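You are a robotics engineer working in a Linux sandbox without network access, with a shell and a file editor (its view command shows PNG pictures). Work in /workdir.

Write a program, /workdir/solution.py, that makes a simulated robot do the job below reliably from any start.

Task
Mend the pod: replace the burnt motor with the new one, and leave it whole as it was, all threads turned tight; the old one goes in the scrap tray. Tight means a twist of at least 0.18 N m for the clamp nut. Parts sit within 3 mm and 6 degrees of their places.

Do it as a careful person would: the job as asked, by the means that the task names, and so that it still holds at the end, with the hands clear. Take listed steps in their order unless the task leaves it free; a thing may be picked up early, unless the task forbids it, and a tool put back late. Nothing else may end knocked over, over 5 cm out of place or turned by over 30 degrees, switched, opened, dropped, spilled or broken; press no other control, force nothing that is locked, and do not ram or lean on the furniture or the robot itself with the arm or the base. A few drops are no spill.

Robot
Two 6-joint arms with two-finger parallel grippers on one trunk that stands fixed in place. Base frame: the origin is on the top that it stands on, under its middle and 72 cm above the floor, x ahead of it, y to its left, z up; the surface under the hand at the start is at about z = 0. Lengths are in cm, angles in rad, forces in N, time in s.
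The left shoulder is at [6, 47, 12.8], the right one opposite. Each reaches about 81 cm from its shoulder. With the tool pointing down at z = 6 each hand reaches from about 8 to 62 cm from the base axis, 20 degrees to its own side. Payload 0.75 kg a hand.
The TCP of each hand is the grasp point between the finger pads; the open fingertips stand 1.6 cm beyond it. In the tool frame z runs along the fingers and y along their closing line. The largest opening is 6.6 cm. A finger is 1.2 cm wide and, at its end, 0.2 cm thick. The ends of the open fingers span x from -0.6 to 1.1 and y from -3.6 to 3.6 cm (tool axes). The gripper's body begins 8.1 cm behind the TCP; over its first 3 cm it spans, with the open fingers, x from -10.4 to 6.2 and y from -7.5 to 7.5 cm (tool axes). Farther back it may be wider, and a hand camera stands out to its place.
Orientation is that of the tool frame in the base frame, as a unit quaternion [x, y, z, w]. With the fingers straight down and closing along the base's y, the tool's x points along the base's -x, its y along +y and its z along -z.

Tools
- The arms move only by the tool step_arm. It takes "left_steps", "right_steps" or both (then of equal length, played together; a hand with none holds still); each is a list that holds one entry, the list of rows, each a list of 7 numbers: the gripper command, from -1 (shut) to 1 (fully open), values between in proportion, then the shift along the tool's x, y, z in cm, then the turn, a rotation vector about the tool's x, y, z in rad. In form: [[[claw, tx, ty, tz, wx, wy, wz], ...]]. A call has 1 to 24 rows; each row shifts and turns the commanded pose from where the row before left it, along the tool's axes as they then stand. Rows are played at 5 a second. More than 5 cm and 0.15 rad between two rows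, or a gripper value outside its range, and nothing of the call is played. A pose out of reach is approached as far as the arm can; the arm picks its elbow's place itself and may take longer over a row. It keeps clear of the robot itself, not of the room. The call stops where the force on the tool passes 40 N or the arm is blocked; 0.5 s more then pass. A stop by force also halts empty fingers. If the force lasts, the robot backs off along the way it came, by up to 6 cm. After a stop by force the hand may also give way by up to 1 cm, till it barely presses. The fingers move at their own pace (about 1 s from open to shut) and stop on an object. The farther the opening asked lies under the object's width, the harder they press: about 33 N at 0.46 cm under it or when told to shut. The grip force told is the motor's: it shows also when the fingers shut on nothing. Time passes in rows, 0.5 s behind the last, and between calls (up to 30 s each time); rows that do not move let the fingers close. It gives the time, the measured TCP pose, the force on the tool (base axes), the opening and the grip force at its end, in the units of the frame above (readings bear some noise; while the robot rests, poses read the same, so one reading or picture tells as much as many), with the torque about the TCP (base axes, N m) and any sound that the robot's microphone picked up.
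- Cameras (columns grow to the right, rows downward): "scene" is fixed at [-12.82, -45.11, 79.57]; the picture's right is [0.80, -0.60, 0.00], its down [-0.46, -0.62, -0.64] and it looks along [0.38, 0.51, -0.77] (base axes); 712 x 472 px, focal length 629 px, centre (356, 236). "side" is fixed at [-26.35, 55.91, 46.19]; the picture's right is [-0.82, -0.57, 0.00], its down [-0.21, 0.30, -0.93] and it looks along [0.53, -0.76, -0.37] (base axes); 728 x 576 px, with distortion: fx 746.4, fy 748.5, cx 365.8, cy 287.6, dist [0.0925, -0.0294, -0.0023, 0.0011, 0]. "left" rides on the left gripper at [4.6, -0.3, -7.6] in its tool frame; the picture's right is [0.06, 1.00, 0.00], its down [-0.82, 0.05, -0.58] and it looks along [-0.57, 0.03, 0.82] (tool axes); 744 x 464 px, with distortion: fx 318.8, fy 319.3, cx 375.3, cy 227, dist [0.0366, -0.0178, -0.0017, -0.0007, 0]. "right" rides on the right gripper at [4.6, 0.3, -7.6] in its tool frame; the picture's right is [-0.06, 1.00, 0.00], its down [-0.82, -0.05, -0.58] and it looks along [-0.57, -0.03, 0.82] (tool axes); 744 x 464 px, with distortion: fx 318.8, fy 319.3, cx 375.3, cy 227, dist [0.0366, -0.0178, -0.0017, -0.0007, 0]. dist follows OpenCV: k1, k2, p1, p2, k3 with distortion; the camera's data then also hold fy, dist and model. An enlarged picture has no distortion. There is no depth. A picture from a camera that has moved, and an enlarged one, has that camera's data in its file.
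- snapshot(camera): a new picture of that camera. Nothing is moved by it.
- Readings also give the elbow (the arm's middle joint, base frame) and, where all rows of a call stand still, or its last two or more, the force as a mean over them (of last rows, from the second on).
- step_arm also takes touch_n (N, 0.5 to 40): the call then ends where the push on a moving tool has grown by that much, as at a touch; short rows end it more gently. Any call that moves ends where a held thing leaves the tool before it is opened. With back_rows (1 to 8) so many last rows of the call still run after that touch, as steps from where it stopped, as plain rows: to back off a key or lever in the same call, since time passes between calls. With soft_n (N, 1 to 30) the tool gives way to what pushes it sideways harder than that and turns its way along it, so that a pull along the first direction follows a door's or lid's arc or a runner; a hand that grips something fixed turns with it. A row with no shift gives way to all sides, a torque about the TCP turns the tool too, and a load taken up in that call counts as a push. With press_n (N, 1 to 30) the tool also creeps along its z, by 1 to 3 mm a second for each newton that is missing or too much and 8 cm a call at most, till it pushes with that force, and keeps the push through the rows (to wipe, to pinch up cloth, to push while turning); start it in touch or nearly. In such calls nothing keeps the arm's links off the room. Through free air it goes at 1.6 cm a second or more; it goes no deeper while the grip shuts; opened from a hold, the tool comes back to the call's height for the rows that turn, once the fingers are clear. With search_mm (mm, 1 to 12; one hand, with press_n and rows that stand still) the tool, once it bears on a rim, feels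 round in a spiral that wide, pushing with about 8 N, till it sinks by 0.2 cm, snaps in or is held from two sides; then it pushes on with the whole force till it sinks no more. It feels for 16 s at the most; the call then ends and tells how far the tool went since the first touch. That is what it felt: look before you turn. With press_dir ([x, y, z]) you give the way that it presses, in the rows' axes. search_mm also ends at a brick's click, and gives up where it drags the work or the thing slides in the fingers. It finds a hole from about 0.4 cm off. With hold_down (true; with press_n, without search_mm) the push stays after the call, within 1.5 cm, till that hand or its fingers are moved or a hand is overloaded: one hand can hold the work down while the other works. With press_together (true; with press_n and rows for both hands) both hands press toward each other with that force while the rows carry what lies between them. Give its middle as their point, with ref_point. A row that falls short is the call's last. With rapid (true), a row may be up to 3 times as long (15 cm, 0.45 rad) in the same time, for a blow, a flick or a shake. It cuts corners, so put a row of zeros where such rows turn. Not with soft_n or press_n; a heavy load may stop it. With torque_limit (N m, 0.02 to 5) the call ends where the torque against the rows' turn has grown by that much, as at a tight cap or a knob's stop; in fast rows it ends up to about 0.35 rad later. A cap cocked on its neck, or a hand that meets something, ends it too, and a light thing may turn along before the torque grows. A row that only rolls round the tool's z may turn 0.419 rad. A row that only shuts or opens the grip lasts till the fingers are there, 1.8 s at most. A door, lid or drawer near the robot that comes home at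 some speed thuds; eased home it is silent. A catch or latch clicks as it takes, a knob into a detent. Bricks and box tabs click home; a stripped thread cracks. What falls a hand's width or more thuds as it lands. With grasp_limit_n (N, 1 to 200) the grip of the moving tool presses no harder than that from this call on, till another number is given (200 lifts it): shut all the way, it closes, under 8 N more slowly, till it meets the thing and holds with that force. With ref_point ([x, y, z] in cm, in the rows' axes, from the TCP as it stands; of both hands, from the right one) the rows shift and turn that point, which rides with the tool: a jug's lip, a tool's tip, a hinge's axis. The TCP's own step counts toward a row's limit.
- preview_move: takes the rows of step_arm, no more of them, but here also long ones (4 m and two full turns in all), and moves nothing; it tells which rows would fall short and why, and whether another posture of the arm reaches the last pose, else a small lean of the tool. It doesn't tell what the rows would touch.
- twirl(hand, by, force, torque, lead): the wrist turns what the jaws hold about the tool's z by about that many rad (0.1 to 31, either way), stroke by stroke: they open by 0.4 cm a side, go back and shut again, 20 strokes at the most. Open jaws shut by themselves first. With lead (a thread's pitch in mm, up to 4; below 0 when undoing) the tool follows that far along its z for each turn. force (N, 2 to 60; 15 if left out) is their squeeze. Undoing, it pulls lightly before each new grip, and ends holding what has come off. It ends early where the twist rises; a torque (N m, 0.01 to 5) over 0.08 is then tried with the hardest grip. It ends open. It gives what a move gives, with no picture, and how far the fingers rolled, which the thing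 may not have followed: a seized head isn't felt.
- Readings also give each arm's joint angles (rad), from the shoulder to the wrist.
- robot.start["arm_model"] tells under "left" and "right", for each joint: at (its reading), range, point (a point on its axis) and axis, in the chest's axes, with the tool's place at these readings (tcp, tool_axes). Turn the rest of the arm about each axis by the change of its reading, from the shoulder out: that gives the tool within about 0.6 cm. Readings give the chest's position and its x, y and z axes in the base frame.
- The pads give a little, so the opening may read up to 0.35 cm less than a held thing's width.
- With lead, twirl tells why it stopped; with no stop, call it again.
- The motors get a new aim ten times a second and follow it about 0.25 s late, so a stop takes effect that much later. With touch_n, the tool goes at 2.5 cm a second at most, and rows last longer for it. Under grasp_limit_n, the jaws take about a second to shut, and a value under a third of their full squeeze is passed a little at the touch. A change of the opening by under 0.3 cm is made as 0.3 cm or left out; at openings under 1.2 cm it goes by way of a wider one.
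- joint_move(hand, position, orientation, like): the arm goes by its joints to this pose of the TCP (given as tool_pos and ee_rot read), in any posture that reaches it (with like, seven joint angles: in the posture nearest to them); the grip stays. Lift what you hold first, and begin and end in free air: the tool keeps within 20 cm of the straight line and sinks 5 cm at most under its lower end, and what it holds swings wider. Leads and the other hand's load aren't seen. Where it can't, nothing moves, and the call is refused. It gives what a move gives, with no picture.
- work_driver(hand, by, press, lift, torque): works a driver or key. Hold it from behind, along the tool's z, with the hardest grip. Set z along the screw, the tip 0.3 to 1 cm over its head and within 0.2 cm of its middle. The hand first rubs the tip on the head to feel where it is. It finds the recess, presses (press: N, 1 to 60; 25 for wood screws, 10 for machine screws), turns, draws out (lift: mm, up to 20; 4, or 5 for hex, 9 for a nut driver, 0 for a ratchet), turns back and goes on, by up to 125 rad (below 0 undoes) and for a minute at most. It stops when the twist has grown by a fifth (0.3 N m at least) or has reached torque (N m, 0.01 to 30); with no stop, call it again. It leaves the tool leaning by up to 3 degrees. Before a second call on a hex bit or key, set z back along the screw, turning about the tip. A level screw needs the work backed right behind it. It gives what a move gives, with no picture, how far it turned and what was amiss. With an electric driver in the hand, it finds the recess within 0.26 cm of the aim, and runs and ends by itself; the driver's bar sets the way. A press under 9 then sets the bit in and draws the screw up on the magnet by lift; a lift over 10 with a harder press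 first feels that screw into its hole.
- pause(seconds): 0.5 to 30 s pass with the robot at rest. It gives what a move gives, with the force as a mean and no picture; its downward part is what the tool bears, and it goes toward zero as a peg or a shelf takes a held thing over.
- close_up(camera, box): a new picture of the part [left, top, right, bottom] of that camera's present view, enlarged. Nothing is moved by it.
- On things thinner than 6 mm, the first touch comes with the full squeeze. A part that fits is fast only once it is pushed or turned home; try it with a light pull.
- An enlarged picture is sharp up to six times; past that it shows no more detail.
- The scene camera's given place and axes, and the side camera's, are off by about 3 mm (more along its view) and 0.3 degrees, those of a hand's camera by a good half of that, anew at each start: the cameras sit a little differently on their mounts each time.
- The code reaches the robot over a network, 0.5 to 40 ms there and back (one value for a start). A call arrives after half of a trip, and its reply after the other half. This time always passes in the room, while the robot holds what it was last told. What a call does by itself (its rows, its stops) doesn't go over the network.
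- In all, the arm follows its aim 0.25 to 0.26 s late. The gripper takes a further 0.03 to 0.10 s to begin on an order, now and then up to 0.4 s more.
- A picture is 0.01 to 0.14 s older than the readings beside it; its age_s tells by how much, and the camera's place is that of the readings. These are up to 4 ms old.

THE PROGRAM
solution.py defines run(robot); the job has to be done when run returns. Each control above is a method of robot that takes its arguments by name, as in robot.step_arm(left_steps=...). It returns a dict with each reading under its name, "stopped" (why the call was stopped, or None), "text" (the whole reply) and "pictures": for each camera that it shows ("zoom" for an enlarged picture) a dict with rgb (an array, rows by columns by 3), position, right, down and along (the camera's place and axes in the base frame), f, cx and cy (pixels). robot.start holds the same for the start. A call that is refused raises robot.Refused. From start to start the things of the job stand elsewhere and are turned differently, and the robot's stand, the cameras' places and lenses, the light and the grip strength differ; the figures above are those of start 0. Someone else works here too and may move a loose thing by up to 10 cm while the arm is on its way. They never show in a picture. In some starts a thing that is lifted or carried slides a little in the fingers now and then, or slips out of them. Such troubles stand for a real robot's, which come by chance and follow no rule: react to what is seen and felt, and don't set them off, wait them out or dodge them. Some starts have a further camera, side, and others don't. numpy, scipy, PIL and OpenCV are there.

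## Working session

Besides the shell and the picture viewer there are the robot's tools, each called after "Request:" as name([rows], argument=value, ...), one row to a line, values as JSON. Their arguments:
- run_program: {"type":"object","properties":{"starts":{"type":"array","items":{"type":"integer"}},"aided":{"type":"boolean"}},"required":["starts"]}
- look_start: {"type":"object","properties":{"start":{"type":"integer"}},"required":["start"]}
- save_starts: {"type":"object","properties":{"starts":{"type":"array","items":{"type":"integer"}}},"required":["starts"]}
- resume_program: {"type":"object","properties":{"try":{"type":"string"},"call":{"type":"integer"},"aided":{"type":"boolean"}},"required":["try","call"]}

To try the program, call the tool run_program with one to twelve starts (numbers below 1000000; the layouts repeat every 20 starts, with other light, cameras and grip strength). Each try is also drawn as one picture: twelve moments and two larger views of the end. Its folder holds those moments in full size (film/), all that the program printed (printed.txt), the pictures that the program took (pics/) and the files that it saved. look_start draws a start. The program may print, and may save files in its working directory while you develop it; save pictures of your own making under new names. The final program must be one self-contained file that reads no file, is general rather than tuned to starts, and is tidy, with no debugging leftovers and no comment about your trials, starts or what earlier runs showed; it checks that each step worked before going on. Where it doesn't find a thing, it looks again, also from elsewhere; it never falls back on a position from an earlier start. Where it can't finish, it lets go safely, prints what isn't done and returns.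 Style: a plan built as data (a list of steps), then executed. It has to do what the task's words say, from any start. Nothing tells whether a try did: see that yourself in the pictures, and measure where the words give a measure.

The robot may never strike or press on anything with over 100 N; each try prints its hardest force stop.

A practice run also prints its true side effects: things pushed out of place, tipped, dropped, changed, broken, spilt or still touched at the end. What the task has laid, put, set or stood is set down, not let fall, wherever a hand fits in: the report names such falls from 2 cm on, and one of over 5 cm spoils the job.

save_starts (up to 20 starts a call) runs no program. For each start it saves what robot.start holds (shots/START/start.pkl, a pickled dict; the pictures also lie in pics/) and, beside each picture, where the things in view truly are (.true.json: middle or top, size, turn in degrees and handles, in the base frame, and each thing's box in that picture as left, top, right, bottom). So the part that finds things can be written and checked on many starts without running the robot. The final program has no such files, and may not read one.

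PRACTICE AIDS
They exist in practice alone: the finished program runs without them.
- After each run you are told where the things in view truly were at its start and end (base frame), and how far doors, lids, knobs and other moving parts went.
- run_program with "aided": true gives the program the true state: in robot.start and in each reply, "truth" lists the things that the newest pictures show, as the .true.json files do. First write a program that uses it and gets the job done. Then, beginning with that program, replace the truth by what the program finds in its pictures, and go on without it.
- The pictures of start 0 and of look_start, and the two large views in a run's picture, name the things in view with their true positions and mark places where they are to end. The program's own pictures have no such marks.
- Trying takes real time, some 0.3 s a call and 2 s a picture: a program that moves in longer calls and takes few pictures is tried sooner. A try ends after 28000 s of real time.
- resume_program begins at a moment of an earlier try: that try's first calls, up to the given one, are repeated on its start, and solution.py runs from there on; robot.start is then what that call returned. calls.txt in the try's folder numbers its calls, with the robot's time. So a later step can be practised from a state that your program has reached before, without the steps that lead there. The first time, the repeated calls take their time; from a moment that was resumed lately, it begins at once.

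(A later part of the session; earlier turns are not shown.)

```bash
cd /workdir && ls && wc -l src/*.py && cat mk.sh && cat src/a_geom.py src/b_shapes.py
```

```text
__pycache__
dev.py
explore_base.py
mk.sh
pics
runs
shots
solution.py
src
src_old
start0
w
   64 src/a_geom.py
  133 src/b_shapes.py
  235 src/c_vision.py
  262 src/d_arm.py
   69 src/e_bench.py
  421 src/f_job.py
 1184 total
#!/bin/bash
# mk.sh [run step [extra.py]] : development build;  mk.sh final : the clean one
cd /workdir
if [ "$1" = final ]; then cat src/[a-f]_*.py | grep -v '#dbg' > solution.py; exit; fi
cat src/[a-f]_*.py w/dbg.py > solution.py
if [ -n "$1" ] && [ "$1" != - ]; then echo "RESUME = ('$1', $2)" >> solution.py; grep -h "== step $2 " runs/$1/printed.txt runs/$1/log.txt; fi
if [ -n "$3" ]; then cat "$3" >> solution.py; fi
python3 -m py_compile solution.py
import cv2
import numpy as np
from scipy.spatial import ConvexHull
from scipy.spatial.transform import Rotation

# ---------------------------------------------------------------- geometry

DOWN = np.diag([-1.0, 1.0, -1.0, 1.0])


def pose(at=(0, 0, 0), turn=(0, 0, 0)):
    """A 4 x 4 pose from a position and a rotation vector."""
    matrix = np.eye(4)
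    matrix[:3, :3] = Rotation.from_rotvec(turn).as_matrix()
    matrix[:3, 3] = at
    return matrix


def flat(x, y, z, yaw=0.0):
    return pose((x, y, z), (0, 0, yaw))


def raised(matrix, height):
    return flat(0, 0, height) @ matrix


def inv(matrix):
    return np.linalg.inv(matrix)


def place(matrix, points):
    return np.asarray(points, float) @ matrix[:3, :3].T + matrix[:3, 3]


def turn_of(matrix):
    return Rotation.from_matrix(matrix[:3, :3]).as_rotvec()


def gap(a, b):
    """Shift and rotation vector from pose a to pose b, in a's axes."""
    step = inv(a) @ b
    return np.r_[step[:3, 3], turn_of(step)]


def yaw_of(matrix):
    return np.arctan2(matrix[1, 0], matrix[0, 0])


def tilt_of(matrix):
    return np.arccos(np.clip(matrix[2, 2], -1, 1))


def levelled(matrix):
    """The nearest pose whose z points straight up."""
    return flat(*matrix[:3, 3], np.arctan2(matrix[1, 0] - matrix[0, 1], matrix[0, 0] + matrix[1, 1]))


def wrap(angle):
    return (angle + np.pi) % (2 * np.pi) - np.pi


def norm(vector):
    return np.linalg.norm(vector, axis=-1)


# ---------------------------------------------------------------- shapes of the things

COLOURS = {
    "mat": (75, 160, 155), "wood": (205, 165, 115), "plate": (170, 165, 165), "dark": (55, 52, 52),
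    "paper": (215, 205, 200), "red": (190, 42, 32), "brass": (150, 108, 35), "yellow": (190, 160, 35),
    "green": (40, 140, 70), "bore": (65, 45, 15), "burnt": (70, 52, 45), "scorch": (115, 72, 45), "steel": (100, 100, 98), "chrome": (155, 152, 150), "finger": (32, 30, 28),
}


class Solid:
    """A convex piece of a thing. Only a traced piece's outline is looked for in pictures."""

    def __init__(self, colour, points, traced=True):
        hull = ConvexHull(points)
        self.colour, self.traced = colour, traced
        self.points = np.asarray(points, float)[hull.vertices]
        self.faces = np.unique(hull.equations.round(6), axis=0)


class Cluster:
    """Placed solids, gathered for quick tests of distance."""

    def __init__(self, bodies):
        pieces = [(place(where, solid.points), solid.faces @ inv(where)) for solids, where in bodies for solid in solids]
        self.points, self.faces = (np.concatenate(column) for column in zip(*pieces))
        self.first_points, self.first_faces = (np.cumsum([0, *map(len, column[:-1])]) for column in zip(*pieces))

    def outside(self, other, where):
        heights = place(where, other.points) @ self.faces[:, :3].T + self.faces[:, 3]
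        return np.maximum.reduceat(np.minimum.reduceat(heights, other.first_points, 0), self.first_faces, 1)

    def clearance(self, other, where):
        """The least room between this and another cluster at a pose; it errs on the short side."""
        return np.maximum(self.outside(other, where), other.outside(self, inv(where)).T).min()


def block(xs, ys, zs, corner=0.0, edge=0.0):
    """Corner points of a box with rounded upright corners and rounded level edges."""
    arc = np.linspace(0, np.pi / 2, 4 if corner else 1)
    points = []
    for lean in np.linspace(0, np.pi / 2, 3 if edge else 1):
        radius, drop = corner - edge * (1 - np.cos(lean)), edge * (1 - np.sin(lean))
        for x, to_x in zip(xs, (-1, 1)):
            for y, to_y in zip(ys, (-1, 1)):
                for z in (zs[0] + drop, zs[1] - drop):
                    points += [(x + to_x * (radius * np.cos(a) - corner), y + to_y * (radius * np.sin(a) - corner), z)
                               for a in arc]
    return np.array(points)


def turned(x, y, profile, sides=20):
    """Points of an upright round piece; profile lists (radius, height)."""
    around = np.linspace(0, 2 * np.pi, sides, endpoint=False)
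    return np.array([(x + r * np.cos(a), y + r * np.sin(a), z) for r, z in profile for a in around])


def lying(points):
    """Lays an upright piece down along y."""
    return points[:, [0, 2, 1]]


def can(profile):
    """Points of a motor's body along y: round, with a flat above and below; profile lists (y, inset)."""
    arc = np.linspace(-1, 1, 7) * np.arcsin(1.1 / 1.4)
    return np.array([(side * (1.4 - inset) * np.cos(a), y, 1.1 + (1.4 - inset) * np.sin(a))
                     for side in (-1, 1) for a in arc for y, inset in profile])


def mirrored(colour, points, traced=True, axis=0):
    return [Solid(colour, points * np.where(np.arange(3) == axis, side, 1), traced) for side in (-1, 1)]


def motor(cap, body, label):
    return [Solid(cap, can([(-2.8, 0.13), (-2.7, 0.02), (-2.25, 0.02)])),
            Solid(body, can([(-2.25, 0), (1.2, 0)]), body != "steel"),
            Solid(label, block((-0.7, 0.7), (-1.91, 0.71), (2.2, 2.22))),
            Solid(body, lying(turned(0, 1.1, [(0.45, 1.2), (0.45, 1.5)], 8)), False),
            Solid("brass", lying(turned(0, 1.1, [(0.39, 1.5), (0.39, 3.22)], 12))),
            *mirrored("brass", block((0.77, 0.83), (-3.3, -2.8), (0.9, 1.3)), False)]


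def fingers(opening):
    """The two fingers in the tool's frame."""
    tip = np.array([(x, y, 1.57) for x in (-0.105, 0.89) for y in (-0.01, 0.16)]
                   + [(x, y, -2.0) for x in (-1.37, 1.55) for y in (0.33, 1.9)])
    shank = np.array([(x, y, -1.7) for x in (-1.4, 1.7) for y in (0.25, 2.0)]
                     + [(x, y, -6.5) for x in (-3.2, 3.0) for y in (0.3, 3.0)])
    apart = (0, opening / 2, 0)
    return mirrored("finger", tip + apart, True, 1) + mirrored("finger", shank + apart, False, 1)


PALM = [Solid("finger", block((-10.4, 6.2), (-7.5, 7.5), (-14, -8.1))),
        Solid("finger", block((2.5, 7), (-2.3, 2.3), (-9, -6.5)))]
TRUNK = [Solid("dark", turned(0, 0, [(8, 0), (8, 60)], 12))]
MAT = [Solid("mat", block((-100, 100), (-100, 100), (-5, 0)), False)]
MAT_HEIGHT = 2.0

# The pod's frame stands on the mat under the middle of the clamp; y runs along the motor to the gearbox.
POD = [*mirrored("wood", block((3.84, 4.84), (-5.03, 5.03), (0, 1))),
       *mirrored("wood", block((-2.73, 2.73), (7.04, 8.04), (0, 1)), axis=1),
       Solid("plate", block((-3.79, 3.79), (-6.99, 6.99), (0, 1.2), 0.4, 0.1)),
       *mirrored("dark", block((0.746, 2.74), (1.03, 6.19), (1.1, 4.2), 0.1, 0.1)),
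       Solid("dark", block((-0.746, 0.746), (3.1, 6.19), (1.1, 4.19)), False),
       Solid("paper", block((-2.0, 2.0), (3.3, 5.9), (4.2, 4.21))),
       Solid("yellow", block((-0.8, 0.8), (-6.71, -5.81), (1.1, 2.1), 0.1, 0.1)),
       Solid("dark", block((-1.6, 1.6), (-3.655, 1.1), (1.1, 1.4))),
       Solid("dark", block((-1.45, 1.45), (-3.655, -3.45), (1.1, 2.05))),
       *mirrored("dark", block((1.45, 1.69), (-3.585, -2.8), (1.1, 2.16))),
       *mirrored("dark", block((1.45, 1.69), (-0.19, 0.92), (1.1, 2.16))),
       *mirrored("steel", turned(2.8, 0, [(0.65, 1.1), (0.65, 3.5)], 10), False),
       Solid("steel", turned(-2.8, 0, [(0.27, 3.5), (0.27, 4.5), (0.15, 4.75)], 8), False),
       Solid("steel", turned(2.8, 0, [(0.3, 3.5), (0.3, 4.85), (0.17, 5.0)], 8), False),
       Solid("dark", turned(3.45, 4.0, [(3.25, 5.4), (3.25, 7.8)], 12)[:, ::-1], False),
       Solid("steel", turned(3.45, 4.0, [(0.3, 2.7), (0.3, 5.4)], 6)[:, ::-1], False)]

# Each part's frame lies in the middle of its underside.
NUT = [Solid("brass", turned(0, 0, [(1.27, 0), (1.27, 1.5)], 32)),
       Solid("bore", turned(0, 0, [(0.303, 1.5), (0.303, 1.505)], 16)),
       Solid("bore", turned(0, 0, [(0.303, -0.005), (0.303, 0)], 16))]
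CLAMP = [Solid("red", block((-3.7, 3.7), (-1, 1), (0, 0.6), 0.4, 0.08)),
         Solid("red", block((-1.29, 1.29), (-1, 1), (0.4, 1.4), 0.12, 0.12)),
         *mirrored("dark", turned(2.8, 0, [(0.34, 0.6), (0.34, 0.61)], 12))]
TRAY = [Solid("yellow", block((-5.3, 5.3), (-6.3, 6.3), (0, 0.4)), False),
        *mirrored("yellow", block((4.9, 5.3), (-6.3, 6.3), (0, 2.4))),
        *mirrored("yellow", block((-5.3, 5.3), (5.9, 6.3), (0, 2.4)), axis=1)]

FLATS = [Solid("chrome", block((-0.86, 0.86), (-2.15, 1.13), heights)) for heights in ((-0.01, 0), (2.2, 2.21))]

SHAPES = {"pod": POD, "tray": TRAY, "nut": NUT, "clamp": CLAMP,
          "burnt motor": motor("dark", "burnt", "scorch"), "new motor": motor("green", "steel", "paper") + FLATS}
SEATS = {"nut": flat(2.8, 0, 4.2), "clamp": flat(0, 0, 3.6),
         "burnt motor": flat(0, -0.6, 1.4), "new motor": flat(0, -0.6, 1.4)}
```

```bash
cd /workdir && cat src/c_vision.py
```

```text
# ---------------------------------------------------------------- pictures and fitting


def tones(rgb):
    """Brightness and two hues as logarithms, so that differences don't depend on the light."""
    logs = np.log(np.asarray(rgb, np.float32) + 12)
    red, green, blue = logs[..., 0], logs[..., 1], logs[..., 2]
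    return np.stack([0.2 * (red + green + blue), red - green, blue - green], -1)


NAMES = list(COLOURS)
TONES = tones([COLOURS[name] for name in NAMES])
# A shadow gap or a reflection, not a clean edge, lies between these colours.
BLURRED = np.array([[{a, b} in ({"plate", "wood"}, {"brass", "red"}) for a in NAMES] for b in NAMES])
MIRROR = np.array([name in ("steel", "chrome") for name in NAMES])
NUDGE = 1e-4
NUDGES = [pose(step[:3], step[3:]) for step in np.eye(6) * NUDGE]


class View:
    """One picture, with its lens and the camera's pose as the robot tells it."""

    def __init__(self, picture):
        self.rgb = cv2.GaussianBlur(picture["rgb"].astype(np.float32), (0, 0), 0.7)
        self.tones = tones(self.rgb)
        self.size = np.array(self.rgb.shape[1::-1])
        self.focal = np.array([picture["f"], picture.get("fy", picture["f"])], float)
        self.centre = np.array([picture["cx"], picture["cy"]], float) - 0.5
        self.dist = np.array(picture.get("dist", np.zeros(5)), float)
        axes = np.column_stack([picture[key] for key in ("right", "down", "along")])
        self.pose = pose(picture["position"], Rotation.from_matrix(axes).as_rotvec())
        self.foreground, self.anchored = [], False

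    def pixels(self, points):
        """Where points, given in the camera's frame, lie in the picture."""
        plane = points[..., :2] / np.maximum(points[..., 2:], 0.1)
        x, y = plane[..., 0], plane[..., 1]
        k1, k2, p1, p2, k3 = self.dist
        r2 = np.minimum(x * x + y * y, 2.5)
        skew = np.stack([2 * p1 * x * y + p2 * (r2 + 2 * x * x), p1 * (r2 + 2 * y * y) + 2 * p2 * x * y], -1)
        return (plane * (1 + r2 * (k1 + r2 * (k2 + r2 * k3)))[..., None] + skew) * self.focal + self.centre

    def rays(self, pixels):
        """The lines of sight through pixels, in the camera's frame."""
        rays = np.concatenate([(pixels - self.centre) / self.focal, np.ones_like(pixels[..., :1])], -1)
        for _ in range(4):
            rays[..., :2] += (pixels - self.pixels(rays)) / self.focal
        return rays

    def holds(self, pixels, margin=2):
        return np.all((pixels >= margin) & (pixels < self.size - 1 - margin), -1)

    def on_level(self, pixels, height):
        """Where the lines of sight through pixels meet a level plane, in the base frame."""
        ways = self.rays(np.asarray(pixels, float)) @ self.pose[:3, :3].T
        return self.pose[:3, 3] + ways * (height - self.pose[2, 3]) / np.minimum(ways[..., 2:], -0.05)

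    def mat(self):
        """Which pixels show the teal mat."""
        teal = (self.tones[..., 1] < -0.3) & (np.abs(self.tones[..., 2]) < 0.3)
        return cv2.morphologyEx(teal.astype(np.uint8), cv2.MORPH_OPEN, np.ones((5, 5), np.uint8)) > 0

    def patches(self, colour, size):
        """The middles of the patches most like a colour, the best first. The mat shows the camera's cast."""
        mat = self.mat()
        cast = np.median(self.tones[mat], axis=0) - TONES[NAMES.index("mat")] if mat.sum() > 500 else np.zeros(3)
        off = (self.tones - cast * (1, 0.5, 1) - TONES[NAMES.index(colour)]) / (0.45, 0.3, 0.3)
        likeness = cv2.GaussianBlur(np.exp(-0.5 * norm(off) ** 2), (0, 0), size / 2)
        rows, columns = np.nonzero((likeness >= cv2.dilate(likeness, np.ones((2 * size + 1,) * 2))) & (likeness > 0.03))
        return np.c_[columns, rows][np.argsort(-likeness[rows, columns])]


def sample(image, pixels):
    pixels = pixels.astype(np.float32)
    return cv2.remap(image, pixels[..., 0], pixels[..., 1], cv2.INTER_LINEAR, borderMode=cv2.BORDER_REPLICATE)


def first_hit(bodies, rays):
    """For each ray, the number of the nearest solid that it meets (-1 for none) and how deep that lies."""
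    depth, which, number = np.full(len(rays), 1e9), np.full(len(rays), -1), 0
    for solids, where in bodies:
        back = inv(where)
        ways = rays @ back[:3, :3].T
        for solid in solids:
            outside = solid.faces[:, :3] @ back[:3, 3] + solid.faces[:, 3]
            slope = ways @ solid.faces[:, :3].T
            reach = -outside / np.where(np.abs(slope) < 1e-9, 1e-9, slope)
            enter = np.where(slope < 0, reach, 0).max(1)
            leave = np.where(slope >= 0, reach, 1e9).min(1)
            nearer = (enter < leave) & (enter < depth)
            depth[nearer], which[nearer] = enter[nearer], number
            number += 1
    return which, depth


class Outline:
    """Points on the visible outline of a thing, each with the change of tone to be expected across it."""

    def __init__(self, view, solids, where, others, spacing=4.0):
        points, normals, owners = [np.zeros((0, 3))], [np.zeros((0, 2))], [np.zeros(0, int)]
        for number, solid in enumerate(solids):
            corners = place(where, solid.points)
            if not solid.traced or corners[:, 2].min() < 1.0:
                continue
            plane = corners[:, :2] / corners[:, 2:] * view.focal
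            ring = cv2.convexHull(plane.astype(np.float32), returnPoints=False)[:, 0]
            ring = np.r_[ring, ring[0]]
            sides = np.diff(plane[ring], axis=0)
            length = np.r_[0, np.cumsum(norm(sides))]
            along = np.arange(spacing / 2, length[-1], spacing)
            side = sides[np.searchsorted(length, along) - 1]
            points.append(np.column_stack([np.interp(along, length, axis) for axis in solid.points[ring].T]))
            normals.append(side[:, ::-1] * (1, -1) / norm(side)[:, None])
            owners.append(np.full(len(along), number))
        points, normals, owners = np.concatenate(points), np.concatenate(normals), np.concatenate(owners)
        keep = view.holds(view.pixels(place(where, points)), 5)
        points, normals, owners = points[keep], normals[keep], owners[keep]

        seen = place(where, points)
        across = np.c_[normals * 2.5 / view.focal, np.zeros(len(points))]
        bodies = [(solids, where)] + list(others)
        colours = np.array([NAMES.index(solid.colour) for group, _ in bodies for solid in group]
                           + [NAMES.index("steel")])
        inner, _ = first_hit(bodies, seen / seen[:, 2:] - across)
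        outer, depth = first_hit(bodies, seen / seen[:, 2:] + across)
        change = TONES[colours[inner]] - TONES[colours[outer]]
        keep = (inner == owners) & (depth > seen[:, 2] - 0.25) & (norm(change) > 0.25)
        keep &= ~BLURRED[colours[inner], colours[outer]]
        self.points, self.normals, self.owners = points[keep], normals[keep], owners[keep]
        inner, outer, change = colours[inner[keep]], colours[outer[keep]], change[keep]
        # Shadows and highlights upset the brightness, so it counts little where the hues differ.
        self.weights = np.ones_like(change)
        self.weights[:, 0] = np.clip(1.2 - norm(change[:, 1:]) / 0.6, 0.4, 1)
        # A mirror may be either the lighter or the darker side; a dark thing takes on any hue, but stays darker.
        self.shiny = (MIRROR[inner] | MIRROR[outer]) & (norm(change[:, 1:]) < 0.3)
        self.dark = (TONES[inner, 0] < 2.65) & (change[:, 0] < -0.35)
        change = change * self.weights
        self.change = change / (norm(change) * np.minimum(norm(change), 0.6))[:, None]

    def contrast(self, view, pixels, width):
        """How much of the expected change is found across each pixel (points by candidates)."""
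        across = self.normals[:, None] * width
        step = sample(view.tones, pixels - across) - sample(view.tones, pixels + across)
        found = step * self.weights[:, None]
        share = np.einsum("nkc,nc->nk", found, self.change)
        share[self.shiny] = np.abs(share[self.shiny])
        strange = (norm(found) * norm(self.change)[:, None]) ** 2 - share ** 2
        share -= 0.35 * np.sqrt(np.maximum(strange, 0))
        share[self.dark] = np.maximum(share[self.dark], -1.5 * step[self.dark, :, 0])
        return share

    def edges(self, view, pixels, reach):
        """How far outward of each pixel the matching edge lies, and its contrast."""
        steps = np.arange(-reach, reach + 0.1, 0.5)
        line = pixels[:, None] + self.normals[:, None] * steps[:, None]
        contrast = self.contrast(view, line, 2.0)
        across = self.normals[:, None] * 0.7
        slope = norm(sample(view.rgb, line - across) - sample(view.rgb, line + across))
        peak = np.zeros_like(slope, bool)
        peak[:, 1:-1] = (slope[:, 1:-1] >= slope[:, :-2]) & (slope[:, 1:-1] > slope[:, 2:])
        merit = np.minimum(contrast, 0.8) * np.exp(-0.5 * (steps / reach) ** 2) * peak
        rows, best = np.arange(len(pixels)), np.clip(merit.argmax(1), 1, len(steps) - 2)
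        before, at, after = (slope[rows, best + k] for k in (-1, 0, 1))
        fine = np.clip(0.25 * (after - before) / np.maximum(2 * at - before - after, 1e-6), -0.25, 0.25)
        return steps[best] + fine, contrast[rows, best] * peak[rows, best]


class Fit:
    """A thing's pose, with the share and the number of its outline's points that were found in the picture."""

    def __init__(self, where, share=0.0, count=0):
        self.where, self.share, self.count = where, share, count
        self.merit = count * share ** 2


def refine(view, solids, start, prior, slack, others):
    """Moves a thing's pose from start until its outline lies on the picture's edges.

    Poses are in the camera's frame. prior is the expected one, slack how far off it may be in the base's axes.
    """
    axes = np.kron(np.eye(2), (view.pose @ prior)[:3, :3])
    firmness = axes.T @ np.diag(1 / np.square(slack)) @ axes
    where, spacing = start, np.clip(view.focal[0] / start[2, 3] / 5, 2.0, 4.0)
    for reach in (9, 6, 4, 3, 3):
        outline = Outline(view, solids, where, others, spacing)
        if len(outline.points) < 12:
            return Fit(where)
        pixels = view.pixels(place(where, outline.points))
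        offset, contrast = outline.edges(view, pixels, reach)
        target = pixels + outline.normals * offset[:, None]

        def misses(trial):
            return np.sum((view.pixels(place(trial, outline.points)) - target) * outline.normals, 1)

        for scale in (reach / 2, reach / 3, reach / 4, reach / 5):
            miss = misses(where)
            slopes = np.column_stack([(misses(where @ nudge) - miss) / NUDGE for nudge in NUDGES])
            weight = 0.5 * np.clip(2 * contrast - 0.3, 0, 1) / (1 + (miss / scale) ** 2) ** 2
            step = np.linalg.solve(slopes.T @ (slopes * weight[:, None]) + firmness,
                                   firmness @ gap(where, prior) - slopes.T @ (weight * miss))
            where = where @ pose(step[:3], step[3:])
    found = (np.abs(misses(where)) < max(1.2, 0.05 * view.focal[0] / where[2, 3])) & (contrast > 0.2)
    return Fit(where, found.mean(), int(found.sum()))


def search(view, solids, guesses, others, reach):
    """Slides the outline of each guessed pose over the picture; gives (slid pose, guess), the best first."""
    steps = np.arange(-reach, reach + 0.1, 3.0)
    shifts = np.stack(np.meshgrid(steps, steps), -1).reshape(-1, 2)
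    found = []
    for guess in guesses:
        outline = Outline(view, solids, guess, others, np.clip(view.focal[0] / guess[2, 3] / 3, 3.0, 7.0))
        if len(outline.points) < 8:
            continue
        points = place(guess, outline.points)
        pixels = view.pixels(points)[:, None] + shifts
        score = (np.clip(outline.contrast(view, pixels, 3.0), -0.3, 0.8) * view.holds(pixels)).sum(0) / (len(points) + 15)
        middle = np.median(points, axis=0)
        for _ in range(2):
            best = shifts[score.argmax()]
            seen = view.rays(view.pixels(middle) + best)
            found.append((score.max(), pose(seen * middle[2] - middle) @ guess, guess))
            score = np.where(norm(shifts - best) < 10, -1, score)
    return [entry[1:] for entry in sorted(found, key=lambda entry: -entry[0])]


def match(view, solids, guesses, slack, others, reach=15, tried=2):
    """The best fit of a thing near the guessed poses; all poses are in the base frame."""
    back = inv(view.pose)
    others = [(group, back @ where) for group, where in others] + view.foreground
    starts = search(view, solids, [back @ guess for guess in guesses], others, reach)[:tried]
    best = max((refine(view, solids, start, guess, slack, others) for start, guess in starts),
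               key=lambda fit: fit.merit, default=Fit(np.eye(4)))
    return Fit(view.pose @ best.where, best.share, best.count)
```

```bash
cd /workdir && cat src/d_arm.py src/e_bench.py
```

```text
# ---------------------------------------------------------------- the arms

JOINTS = [0, 1, 3, 4, 5, 6]
FULL_OPENING = 6.6
FINGERTIPS = np.array([0.39, 0, 1.57])
MOUNTS = {"left": pose((4.655, -0.285, -7.605), (-0.4900, -0.4614, 1.4595)),
          "right": pose((4.655, 0.285, -7.605), (-0.4688, -0.4978, 1.5744))}


class Trouble(Exception):
    """A step didn't work as it should."""


class Arm:
    """One arm. Its poses are true ones: the readings, corrected by what its camera has seen."""

    def __init__(self, robot, side):
        self.robot, self.side = robot, side
        model = robot.start["arm_model"][side]
        self.home, self.limits, self.pivots, self.axes = (
            np.array(model[key], float)[JOINTS] for key in ("at", "range", "point", "axis"))
        # The last joint is counted about the tool's z on either arm.
        self.senses = np.r_[np.ones(5), np.sign(self.axes[5] @ model["tool_axes"][2])]
        self.axes *= (self.senses / norm(self.axes))[:, None]
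        self.home, self.limits = self.home * self.senses, np.sort(self.limits * self.senses[:, None])
        self.tool = pose(model["tcp"], Rotation.from_matrix(np.transpose(model["tool_axes"])).as_rotvec())
        self.chest = pose(robot.start["chest position"],
                          Rotation.from_matrix(np.transpose(robot.start["chest axes"])).as_rotvec())
        self.shoulder = place(self.chest, self.pivots[1])
        self.mount, self.calibrated = MOUNTS[side], False
        self.error = np.zeros(6)
        self.claw = 1.0
        self.held, self.load = None, None
        self.note(robot.start)
        self.aim = self.joints

    def note(self, reply):
        self.reply = reply
        self.read = pose(self.reading("tool_pos"), Rotation.from_quat(self.reading("ee_rot")).as_rotvec())
        self.joints = self.reading("joint angles")[JOINTS] * self.senses
        self.opening = float(self.reading("grip_width"))

    def reading(self, name):
        return np.array(self.reply[f"{self.side}_{name}"], float)

    @property
    def pose(self):
        return self.shifted(self.read, self.error)

    @property
    def band(self):
        """How far each joint's aim has to lead before its friction lets it move."""
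        return np.array([0.002, 0.0004 * self.distance(self.read), 0.006, 0.003, 0.003, 0.003])

    def distance(self, where):
        return norm(where[:2, 3] - self.shoulder[:2])

    @staticmethod
    def shifted(where, error):
        result = pose(turn=error[3:]) @ where
        result[:3, 3] = where[:3, 3] + error[:3]
        return result

    def correct(self, true_pose):
        self.error = np.r_[true_pose[:3, 3] - self.read[:3, 3], turn_of(true_pose @ inv(self.read))]

    def forward(self, joints):
        """The tool's pose at these joint angles, and how it changes with each."""
        chain, pivots, axes = self.chest, [], []
        for pivot, axis, angle in zip(self.pivots, self.axes, joints - self.home):
            pivots.append(place(chain, pivot))
            axes.append(chain[:3, :3] @ axis)
            hinge = pose(turn=axis * angle)
            hinge[:3, 3] = pivot - hinge[:3, :3] @ pivot
            chain = chain @ hinge
        tool = chain @ self.tool
        return tool, np.vstack([np.cross(axes, tool[:3, 3] - pivots).T, np.transpose(axes)])

    def posture(self, goal, near=None, margin=0.0):
        """The joint angles for a true pose, or None where it is out of reach."""
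        aim = self.forward(self.joints)[0] @ inv(self.read) @ self.shifted(goal, -self.error)
        joints, weights = self.joints if near is None else near, np.array([1, 1, 1, 20, 20, 20])
        for _ in range(40):
            tool, slopes = self.forward(joints)
            miss = np.r_[aim[:3, 3] - tool[:3, 3], turn_of(aim @ inv(tool))] * weights
            if norm(miss) < 2e-3:
                joints = np.r_[joints[:5], wrap(joints[5])]
                room = np.minimum(joints - self.limits[:, 0], self.limits[:, 1] - joints)
                return joints if room.min() > margin else None
            slopes = slopes * weights[:, None]
            step = np.linalg.solve(slopes.T @ slopes + 0.3 * np.eye(6), slopes.T @ miss)
            joints = joints + step * min(1.0, 0.4 / np.abs(step[:5]).max())
        return None

    def reaches(self, goal):
        """Whether there is reach to spare at a pose and above it."""
        outward = np.r_[goal[:2, 3] - self.shoulder[:2], 0] / self.distance(goal)
        return all(self.posture(pose(1.5 * outward + (0, 0, height)) @ goal, margin=0.1) is not None for height in (5, 0))

    def postures(self, poses):
        path = []
        for where in poses:
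            path.append(self.posture(where, path[-1] if path else None))
            if path[-1] is None:
                raise Trouble(f"the {self.side} hand can't reach {np.round(where[:3, 3], 1)}")
        return path

    def way(self, goal, pace):
        """True poses along the straight way to a goal, the turn shared out among the joints."""
        start, end = self.joints, self.postures([goal])[0]
        count = int(max(norm(goal[:3, 3] - self.pose[:3, 3]) / pace, abs(end[5] - start[5]) / 0.12)) + 1
        fix, poses = self.read @ inv(self.forward(start)[0]), []
        for share in np.arange(1, count + 1) / count:
            poses.append(self.shifted(fix @ self.forward(start + share * (end - start))[0], self.error))
            poses[-1][:3, 3] = self.pose[:3, 3] + share * (goal[:3, 3] - self.pose[:3, 3])
        return poses

    def play(self, rows, **options):
        """Plays rows; tells whether they were stopped."""
        for first in range(0, len(rows), 24):
            steps = [[self.claw, *map(float, row)] for row in rows[first:first + 24]]
            try:
                self.note(self.robot.step_arm(**{f"{self.side}_steps": [steps]}, **options))
            except self.robot.Refused as refusal:
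                raise Trouble(f"a move was refused: {refusal}") from None
            if self.reply["stopped"]:
                self.aim = self.joints
            if self.held and self.opening < 1.0:
                raise Trouble(f"the {self.held} left the fingers")
            if self.reply["stopped"]:
                return True
        return False

    def steer(self, aims):
        """Takes the joints' aims through these values. Rows count to 0.01 cm, so what is rounded off is carried on."""
        command, rows = self.forward(self.aim)[0], []
        for aim in aims:
            goal = self.forward(aim)[0]
            step = gap(command, goal)
            for left in range(int(max(norm(step[:3]) / 4.8, norm(step[3:]) / 0.145)) + 1, 0, -1):
                step = gap(command, goal) / left
                rows.append(np.r_[step[:3].round(2), step[3:].round(4)])
                command = command @ pose(rows[-1][:3], rows[-1][3:])
        if self.play(rows):
            raise Trouble(f"the {self.side} hand met something")
        self.aim = aims[-1]

    def follow(self, poses):
        """Goes through true poses in free air, leading each joint by what its friction holds back."""
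        start, path, lead, aims = self.joints, self.postures(poses), self.aim - self.joints, []
        for before, joints in zip([start] + path, path):
            lead = np.where(np.abs(joints - before) > 0.2 * self.band / len(path), np.sign(joints - before) * self.band, lead)
            aims += [joints + lead] if aims else [(self.aim + start + lead) / 2, start + lead, joints + lead]
        self.steer(aims)
        moved, lag = self.joints - start, np.clip(self.aim - self.joints, -self.band, self.band)
        self.aim = self.joints + np.where((np.abs(moved) > 0.004) & (moved * lead > 0), lead, lag)

    def move(self, goal, pace=0.2):
        self.follow(self.way(goal, pace))

    def off(self, goal, point=FINGERTIPS):
        """How far a point of the tool is from where the goal puts it."""
        return place(self.pose, point) - place(goal, point)

    def slopes(self, point):
        """How a point of the tool moves with each joint."""
        tool, slopes = self.forward(self.joints)
        return slopes[:3] + np.cross(slopes[3:].T, tool[:3, :3] @ point).T

    def nudge(self, step):
        """Changes the joints' aims a little, and slowly, since quick rows shake the arm; tells how far they moved."""
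        start, count = self.joints, int(np.abs(step).max() / 0.004) + 1
        self.steer([self.aim + step * (number + 1) / count for number in range(count)])
        return self.joints - start

    def settle(self, goal, level=0.05, height=0.15, point=FINGERTIPS):
        """Brings a point of the tool to within level sideways and height upright of where the goal puts it.

        The last millimetres are left to elbow and wrist, which stick least.
        """
        for _ in range(3):
            shift = self.off(goal, point)
            if norm(shift[:2]) < 0.3 and abs(shift[2]) < max(0.3, height) and norm(gap(self.pose, goal)[3:]) < 0.025:
                break
            self.move(goal)
        moved = np.zeros(6)
        for _ in range(10):
            shift, roll = self.off(goal, point), gap(self.pose, goal)[5]
            if norm(shift[:2]) < level and abs(shift[2]) < height and abs(roll) < 0.012:
                break
            slopes, step = self.slopes(point), np.zeros(6)
            if abs(shift[2]) > 0.7 * height:
                step[2] = np.clip(-shift[2] / slopes[2, 2], -0.02, 0.02)
            step[3:5] = np.linalg.solve(slopes[:2, 3:5], -shift[:2] - slopes[:2, 2] * step[2])
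            step[5] = roll * (abs(roll) > 0.006)
            moved = self.nudge(0.8 * step + 0.0015 * np.sign(step) * ((np.abs(step) > 0.0012) & (moved * step <= 0)))

    def glide(self, goal, point=FINGERTIPS, push=8):
        """Goes straight up or down to a goal in short steps; tells whether it got there.

        It gives up where it is held back with a force of push, and then takes that push back.
        """
        height = self.off(goal, point)[2]
        sense, count = -np.sign(height), int(abs(height) / 0.25) + 1
        first, last = self.postures([raised(goal, height), raised(goal, height + sense * 0.25 * count)])
        step, forces = (last - first) / count, []
        lead = np.where(np.abs(last - first) > 0.2 * self.band, np.sign(step) * self.band, self.aim - self.joints)
        self.steer([self.aim + (self.joints + lead - self.aim) * share for share in (0.33, 0.67)] + [self.joints + lead])
        for _ in range(count + 4):
            shift = self.off(goal, point)
            behind = sense * (height - shift[2])
            forces.append(-sense * self.reading("contact_force")[2])
            print('      glide off', shift, 'behind %.2f' % behind, 'lag', (self.aim - self.joints) * 1000, self.reading('contact_force'))  #dbg
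            if behind > 0.8 or (behind > 0 and forces[-1] > max(push, np.median(forces[:2]) + push - 4)):
                self.nudge(-step * behind / 0.25)
                return False
            if -sense * shift[2] < 0.08:
                return True
            planned, fix = min(0.25, -sense * shift[2]), np.zeros(6)
            if norm(shift[:2]) > 0.06 and forces[-1] < 6:
                fix[3:5] = -0.5 * np.linalg.solve(self.slopes(point)[:2, 3:5], np.clip(shift[:2], -0.2, 0.2))
            self.nudge(step * planned / 0.25 + fix)
            height += sense * planned
        return False

    def lean(self, shift, point):
        """Asks elbow and wrist for a small shift of a point of the tool, whatever it touches."""
        step = np.r_[0, 0, np.linalg.solve(self.slopes(point)[:, 2:5], shift), 0]
        self.nudge(step)

    def roll(self, to, pace=0.3, **options):
        """Turns the last joint to an angle; tells whether it was stopped."""
        angle = np.clip(to, *self.limits[5] + (0.1, -0.1)) - self.aim[5]
        count, aim = int(abs(angle) / pace) + 1, self.aim
        stopped = self.play([[0, 0, 0, 0, 0, round(angle / count, 4)]] * count, **options)
        self.aim = np.r_[aim[:5], self.joints[5] if stopped else aim[5] + angle]
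        return stopped

    def grip(self, opening, force=200):
        self.claw = float(np.clip(2 * opening / FULL_OPENING - 1, -1, 1))
        self.play([np.zeros(6)] * 2, grasp_limit_n=force)

    def picture(self):
        view = View(self.robot.snapshot(camera=self.side)["pictures"][self.side])
        view.pose = self.pose @ self.mount
        view.foreground = [(fingers(self.opening), inv(self.mount))]
        return view

    def calibrate(self):
        """Finds how the camera sits on the hand, from where it sees the empty fingers."""
        view = self.picture()
        view.foreground = []
        fit = match(view, fingers(self.opening), [self.pose], (0.2, 0.2, 0.2, 0.002, 0.002, 0.002), [], 21)
        print('   mount', self.side, gap(self.pose, fit.where), round(fit.share, 2), fit.count)  #dbg
        if fit.share > 0.6:
            self.mount, self.calibrated = inv(fit.where) @ view.pose, True

    def outfit(self, opening=None, load=None):
        """The hand, with what it holds, as a cluster in the tool's frame."""
        bodies = [(fingers(opening or self.opening) + PALM, np.eye(4))]
        return Cluster(bodies + ([(SHAPES[self.held], self.load)] if self.held else []))

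# ---------------------------------------------------------------- what is known of the bench

# A colour by which a thing is spotted, and where on the thing that colour lies.
CUES = {"pod": ("red", (0, 0, 4.4)), "tray": ("yellow", (0, 0, 1.2)), "nut": ("brass", (0, 0, 0.75)),
        "clamp": ("red", (0, 0, 0.5)), "burnt motor": ("scorch", (0, -0.6, 1.8)), "new motor": ("paper", (0, -0.6, 1.8))}
LYING = (2, 2, 0.3, 0.03, 0.03, 0.3)


class Bench:
    """Where the things stand, in the base frame. A thing that is in a hand or lost has no place here."""

    def __init__(self):
        self.places = {}
        self.board = np.zeros((0, 2), np.float32)
        self.floor = flat(0, 0, MAT_HEIGHT)

    def bodies(self, *without):
        return [(MAT, self.floor)] + [(SHAPES[name], where) for name, where in self.places.items() if name not in without]

    def obstacles(self, *without):
        return Cluster(self.bodies(*without) + [(TRUNK, np.eye(4))])

    def note_board(self, view):
        rows, columns = np.nonzero(view.mat()[::3, ::3])
        if len(rows) > 100:
            points = view.on_level(np.c_[columns, rows] * 3, self.floor[2, 3])[:, :2]
            self.board = cv2.convexHull(np.r_[self.board, points].astype(np.float32))[:, 0]

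    def inset(self, point):
        """How far a point lies inside the board's edge."""
        return cv2.pointPolygonTest(self.board, (float(point[0]), float(point[1])), True) if len(self.board) else 0.0

    def spot(self, view, name):
        """Looks for a thing anywhere on the board, turned any way."""
        colour, point = CUES[name]
        scale = view.focal[0] * -view.pose[2, 2] / (view.pose[2, 3] - self.floor[2, 3])
        size = max(3, int(scale * (6 if name == "tray" else 1.2)))
        middles = view.on_level(view.patches(colour, size), self.floor[2, 3] + point[2])
        middles = np.array([middle for middle in middles[:60] if self.inset(middle) > -1]).reshape(-1, 3)
        back = inv(view.pose)
        behind, _ = first_hit([(solids, back @ where) for solids, where in self.bodies(name)], place(back, middles))
        middles = [*middles[behind <= 0][:3], *middles[behind > 0][:2]]
        yaws = np.radians(np.arange(0, {"nut": 1, "clamp": 180, "tray": 180}.get(name, 360), 10))
        guesses = [flat(*middle, yaw) @ pose(np.negative(point)) for middle in middles for yaw in yaws]
        solids = SHAPES[name] + self.mounted(name)
        return match(view, solids, guesses, LYING, self.bodies(name), 3 * int(0.6 * scale + 1), 5)

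    def mounted(self, name):
        return [Solid(solid.colour, place(SEATS[part], solid.points), solid.traced)
                for part in ("clamp", "nut", "burnt motor") for solid in SHAPES[part]] if name == "pod" else []

    def free_spots(self, name, near):
        """Poses on the mat where a part may be put aside, those nearest to the given points first."""
        things, shape = Cluster(self.bodies(name)[1:]), Cluster([(SHAPES[name], np.eye(4))])
        steps = np.arange(-24, 25, 2)
        points = near[0][:2] + np.stack(np.meshgrid(steps, steps), -1).reshape(-1, 2)
        for point in sorted(points, key=lambda point: sum(norm(point - other[:2]) ** 2 for other in near)):
            spot = flat(*point, self.floor[2, 3], yaw_of(levelled(self.places[name])))
            if norm(point) > 21 and self.inset(point) > 6 and things.clearance(shape, spot) > 3.5:
                yield spot


def clear_height(things, outfit, where, room):
    """How far the hand has to be over a pose to have this much room."""
    height = 0.0
    while height < 15 and (lack := room - things.clearance(outfit, raised(where, height))) > 0:
        height += max(lack, 0.1)
    return height
```

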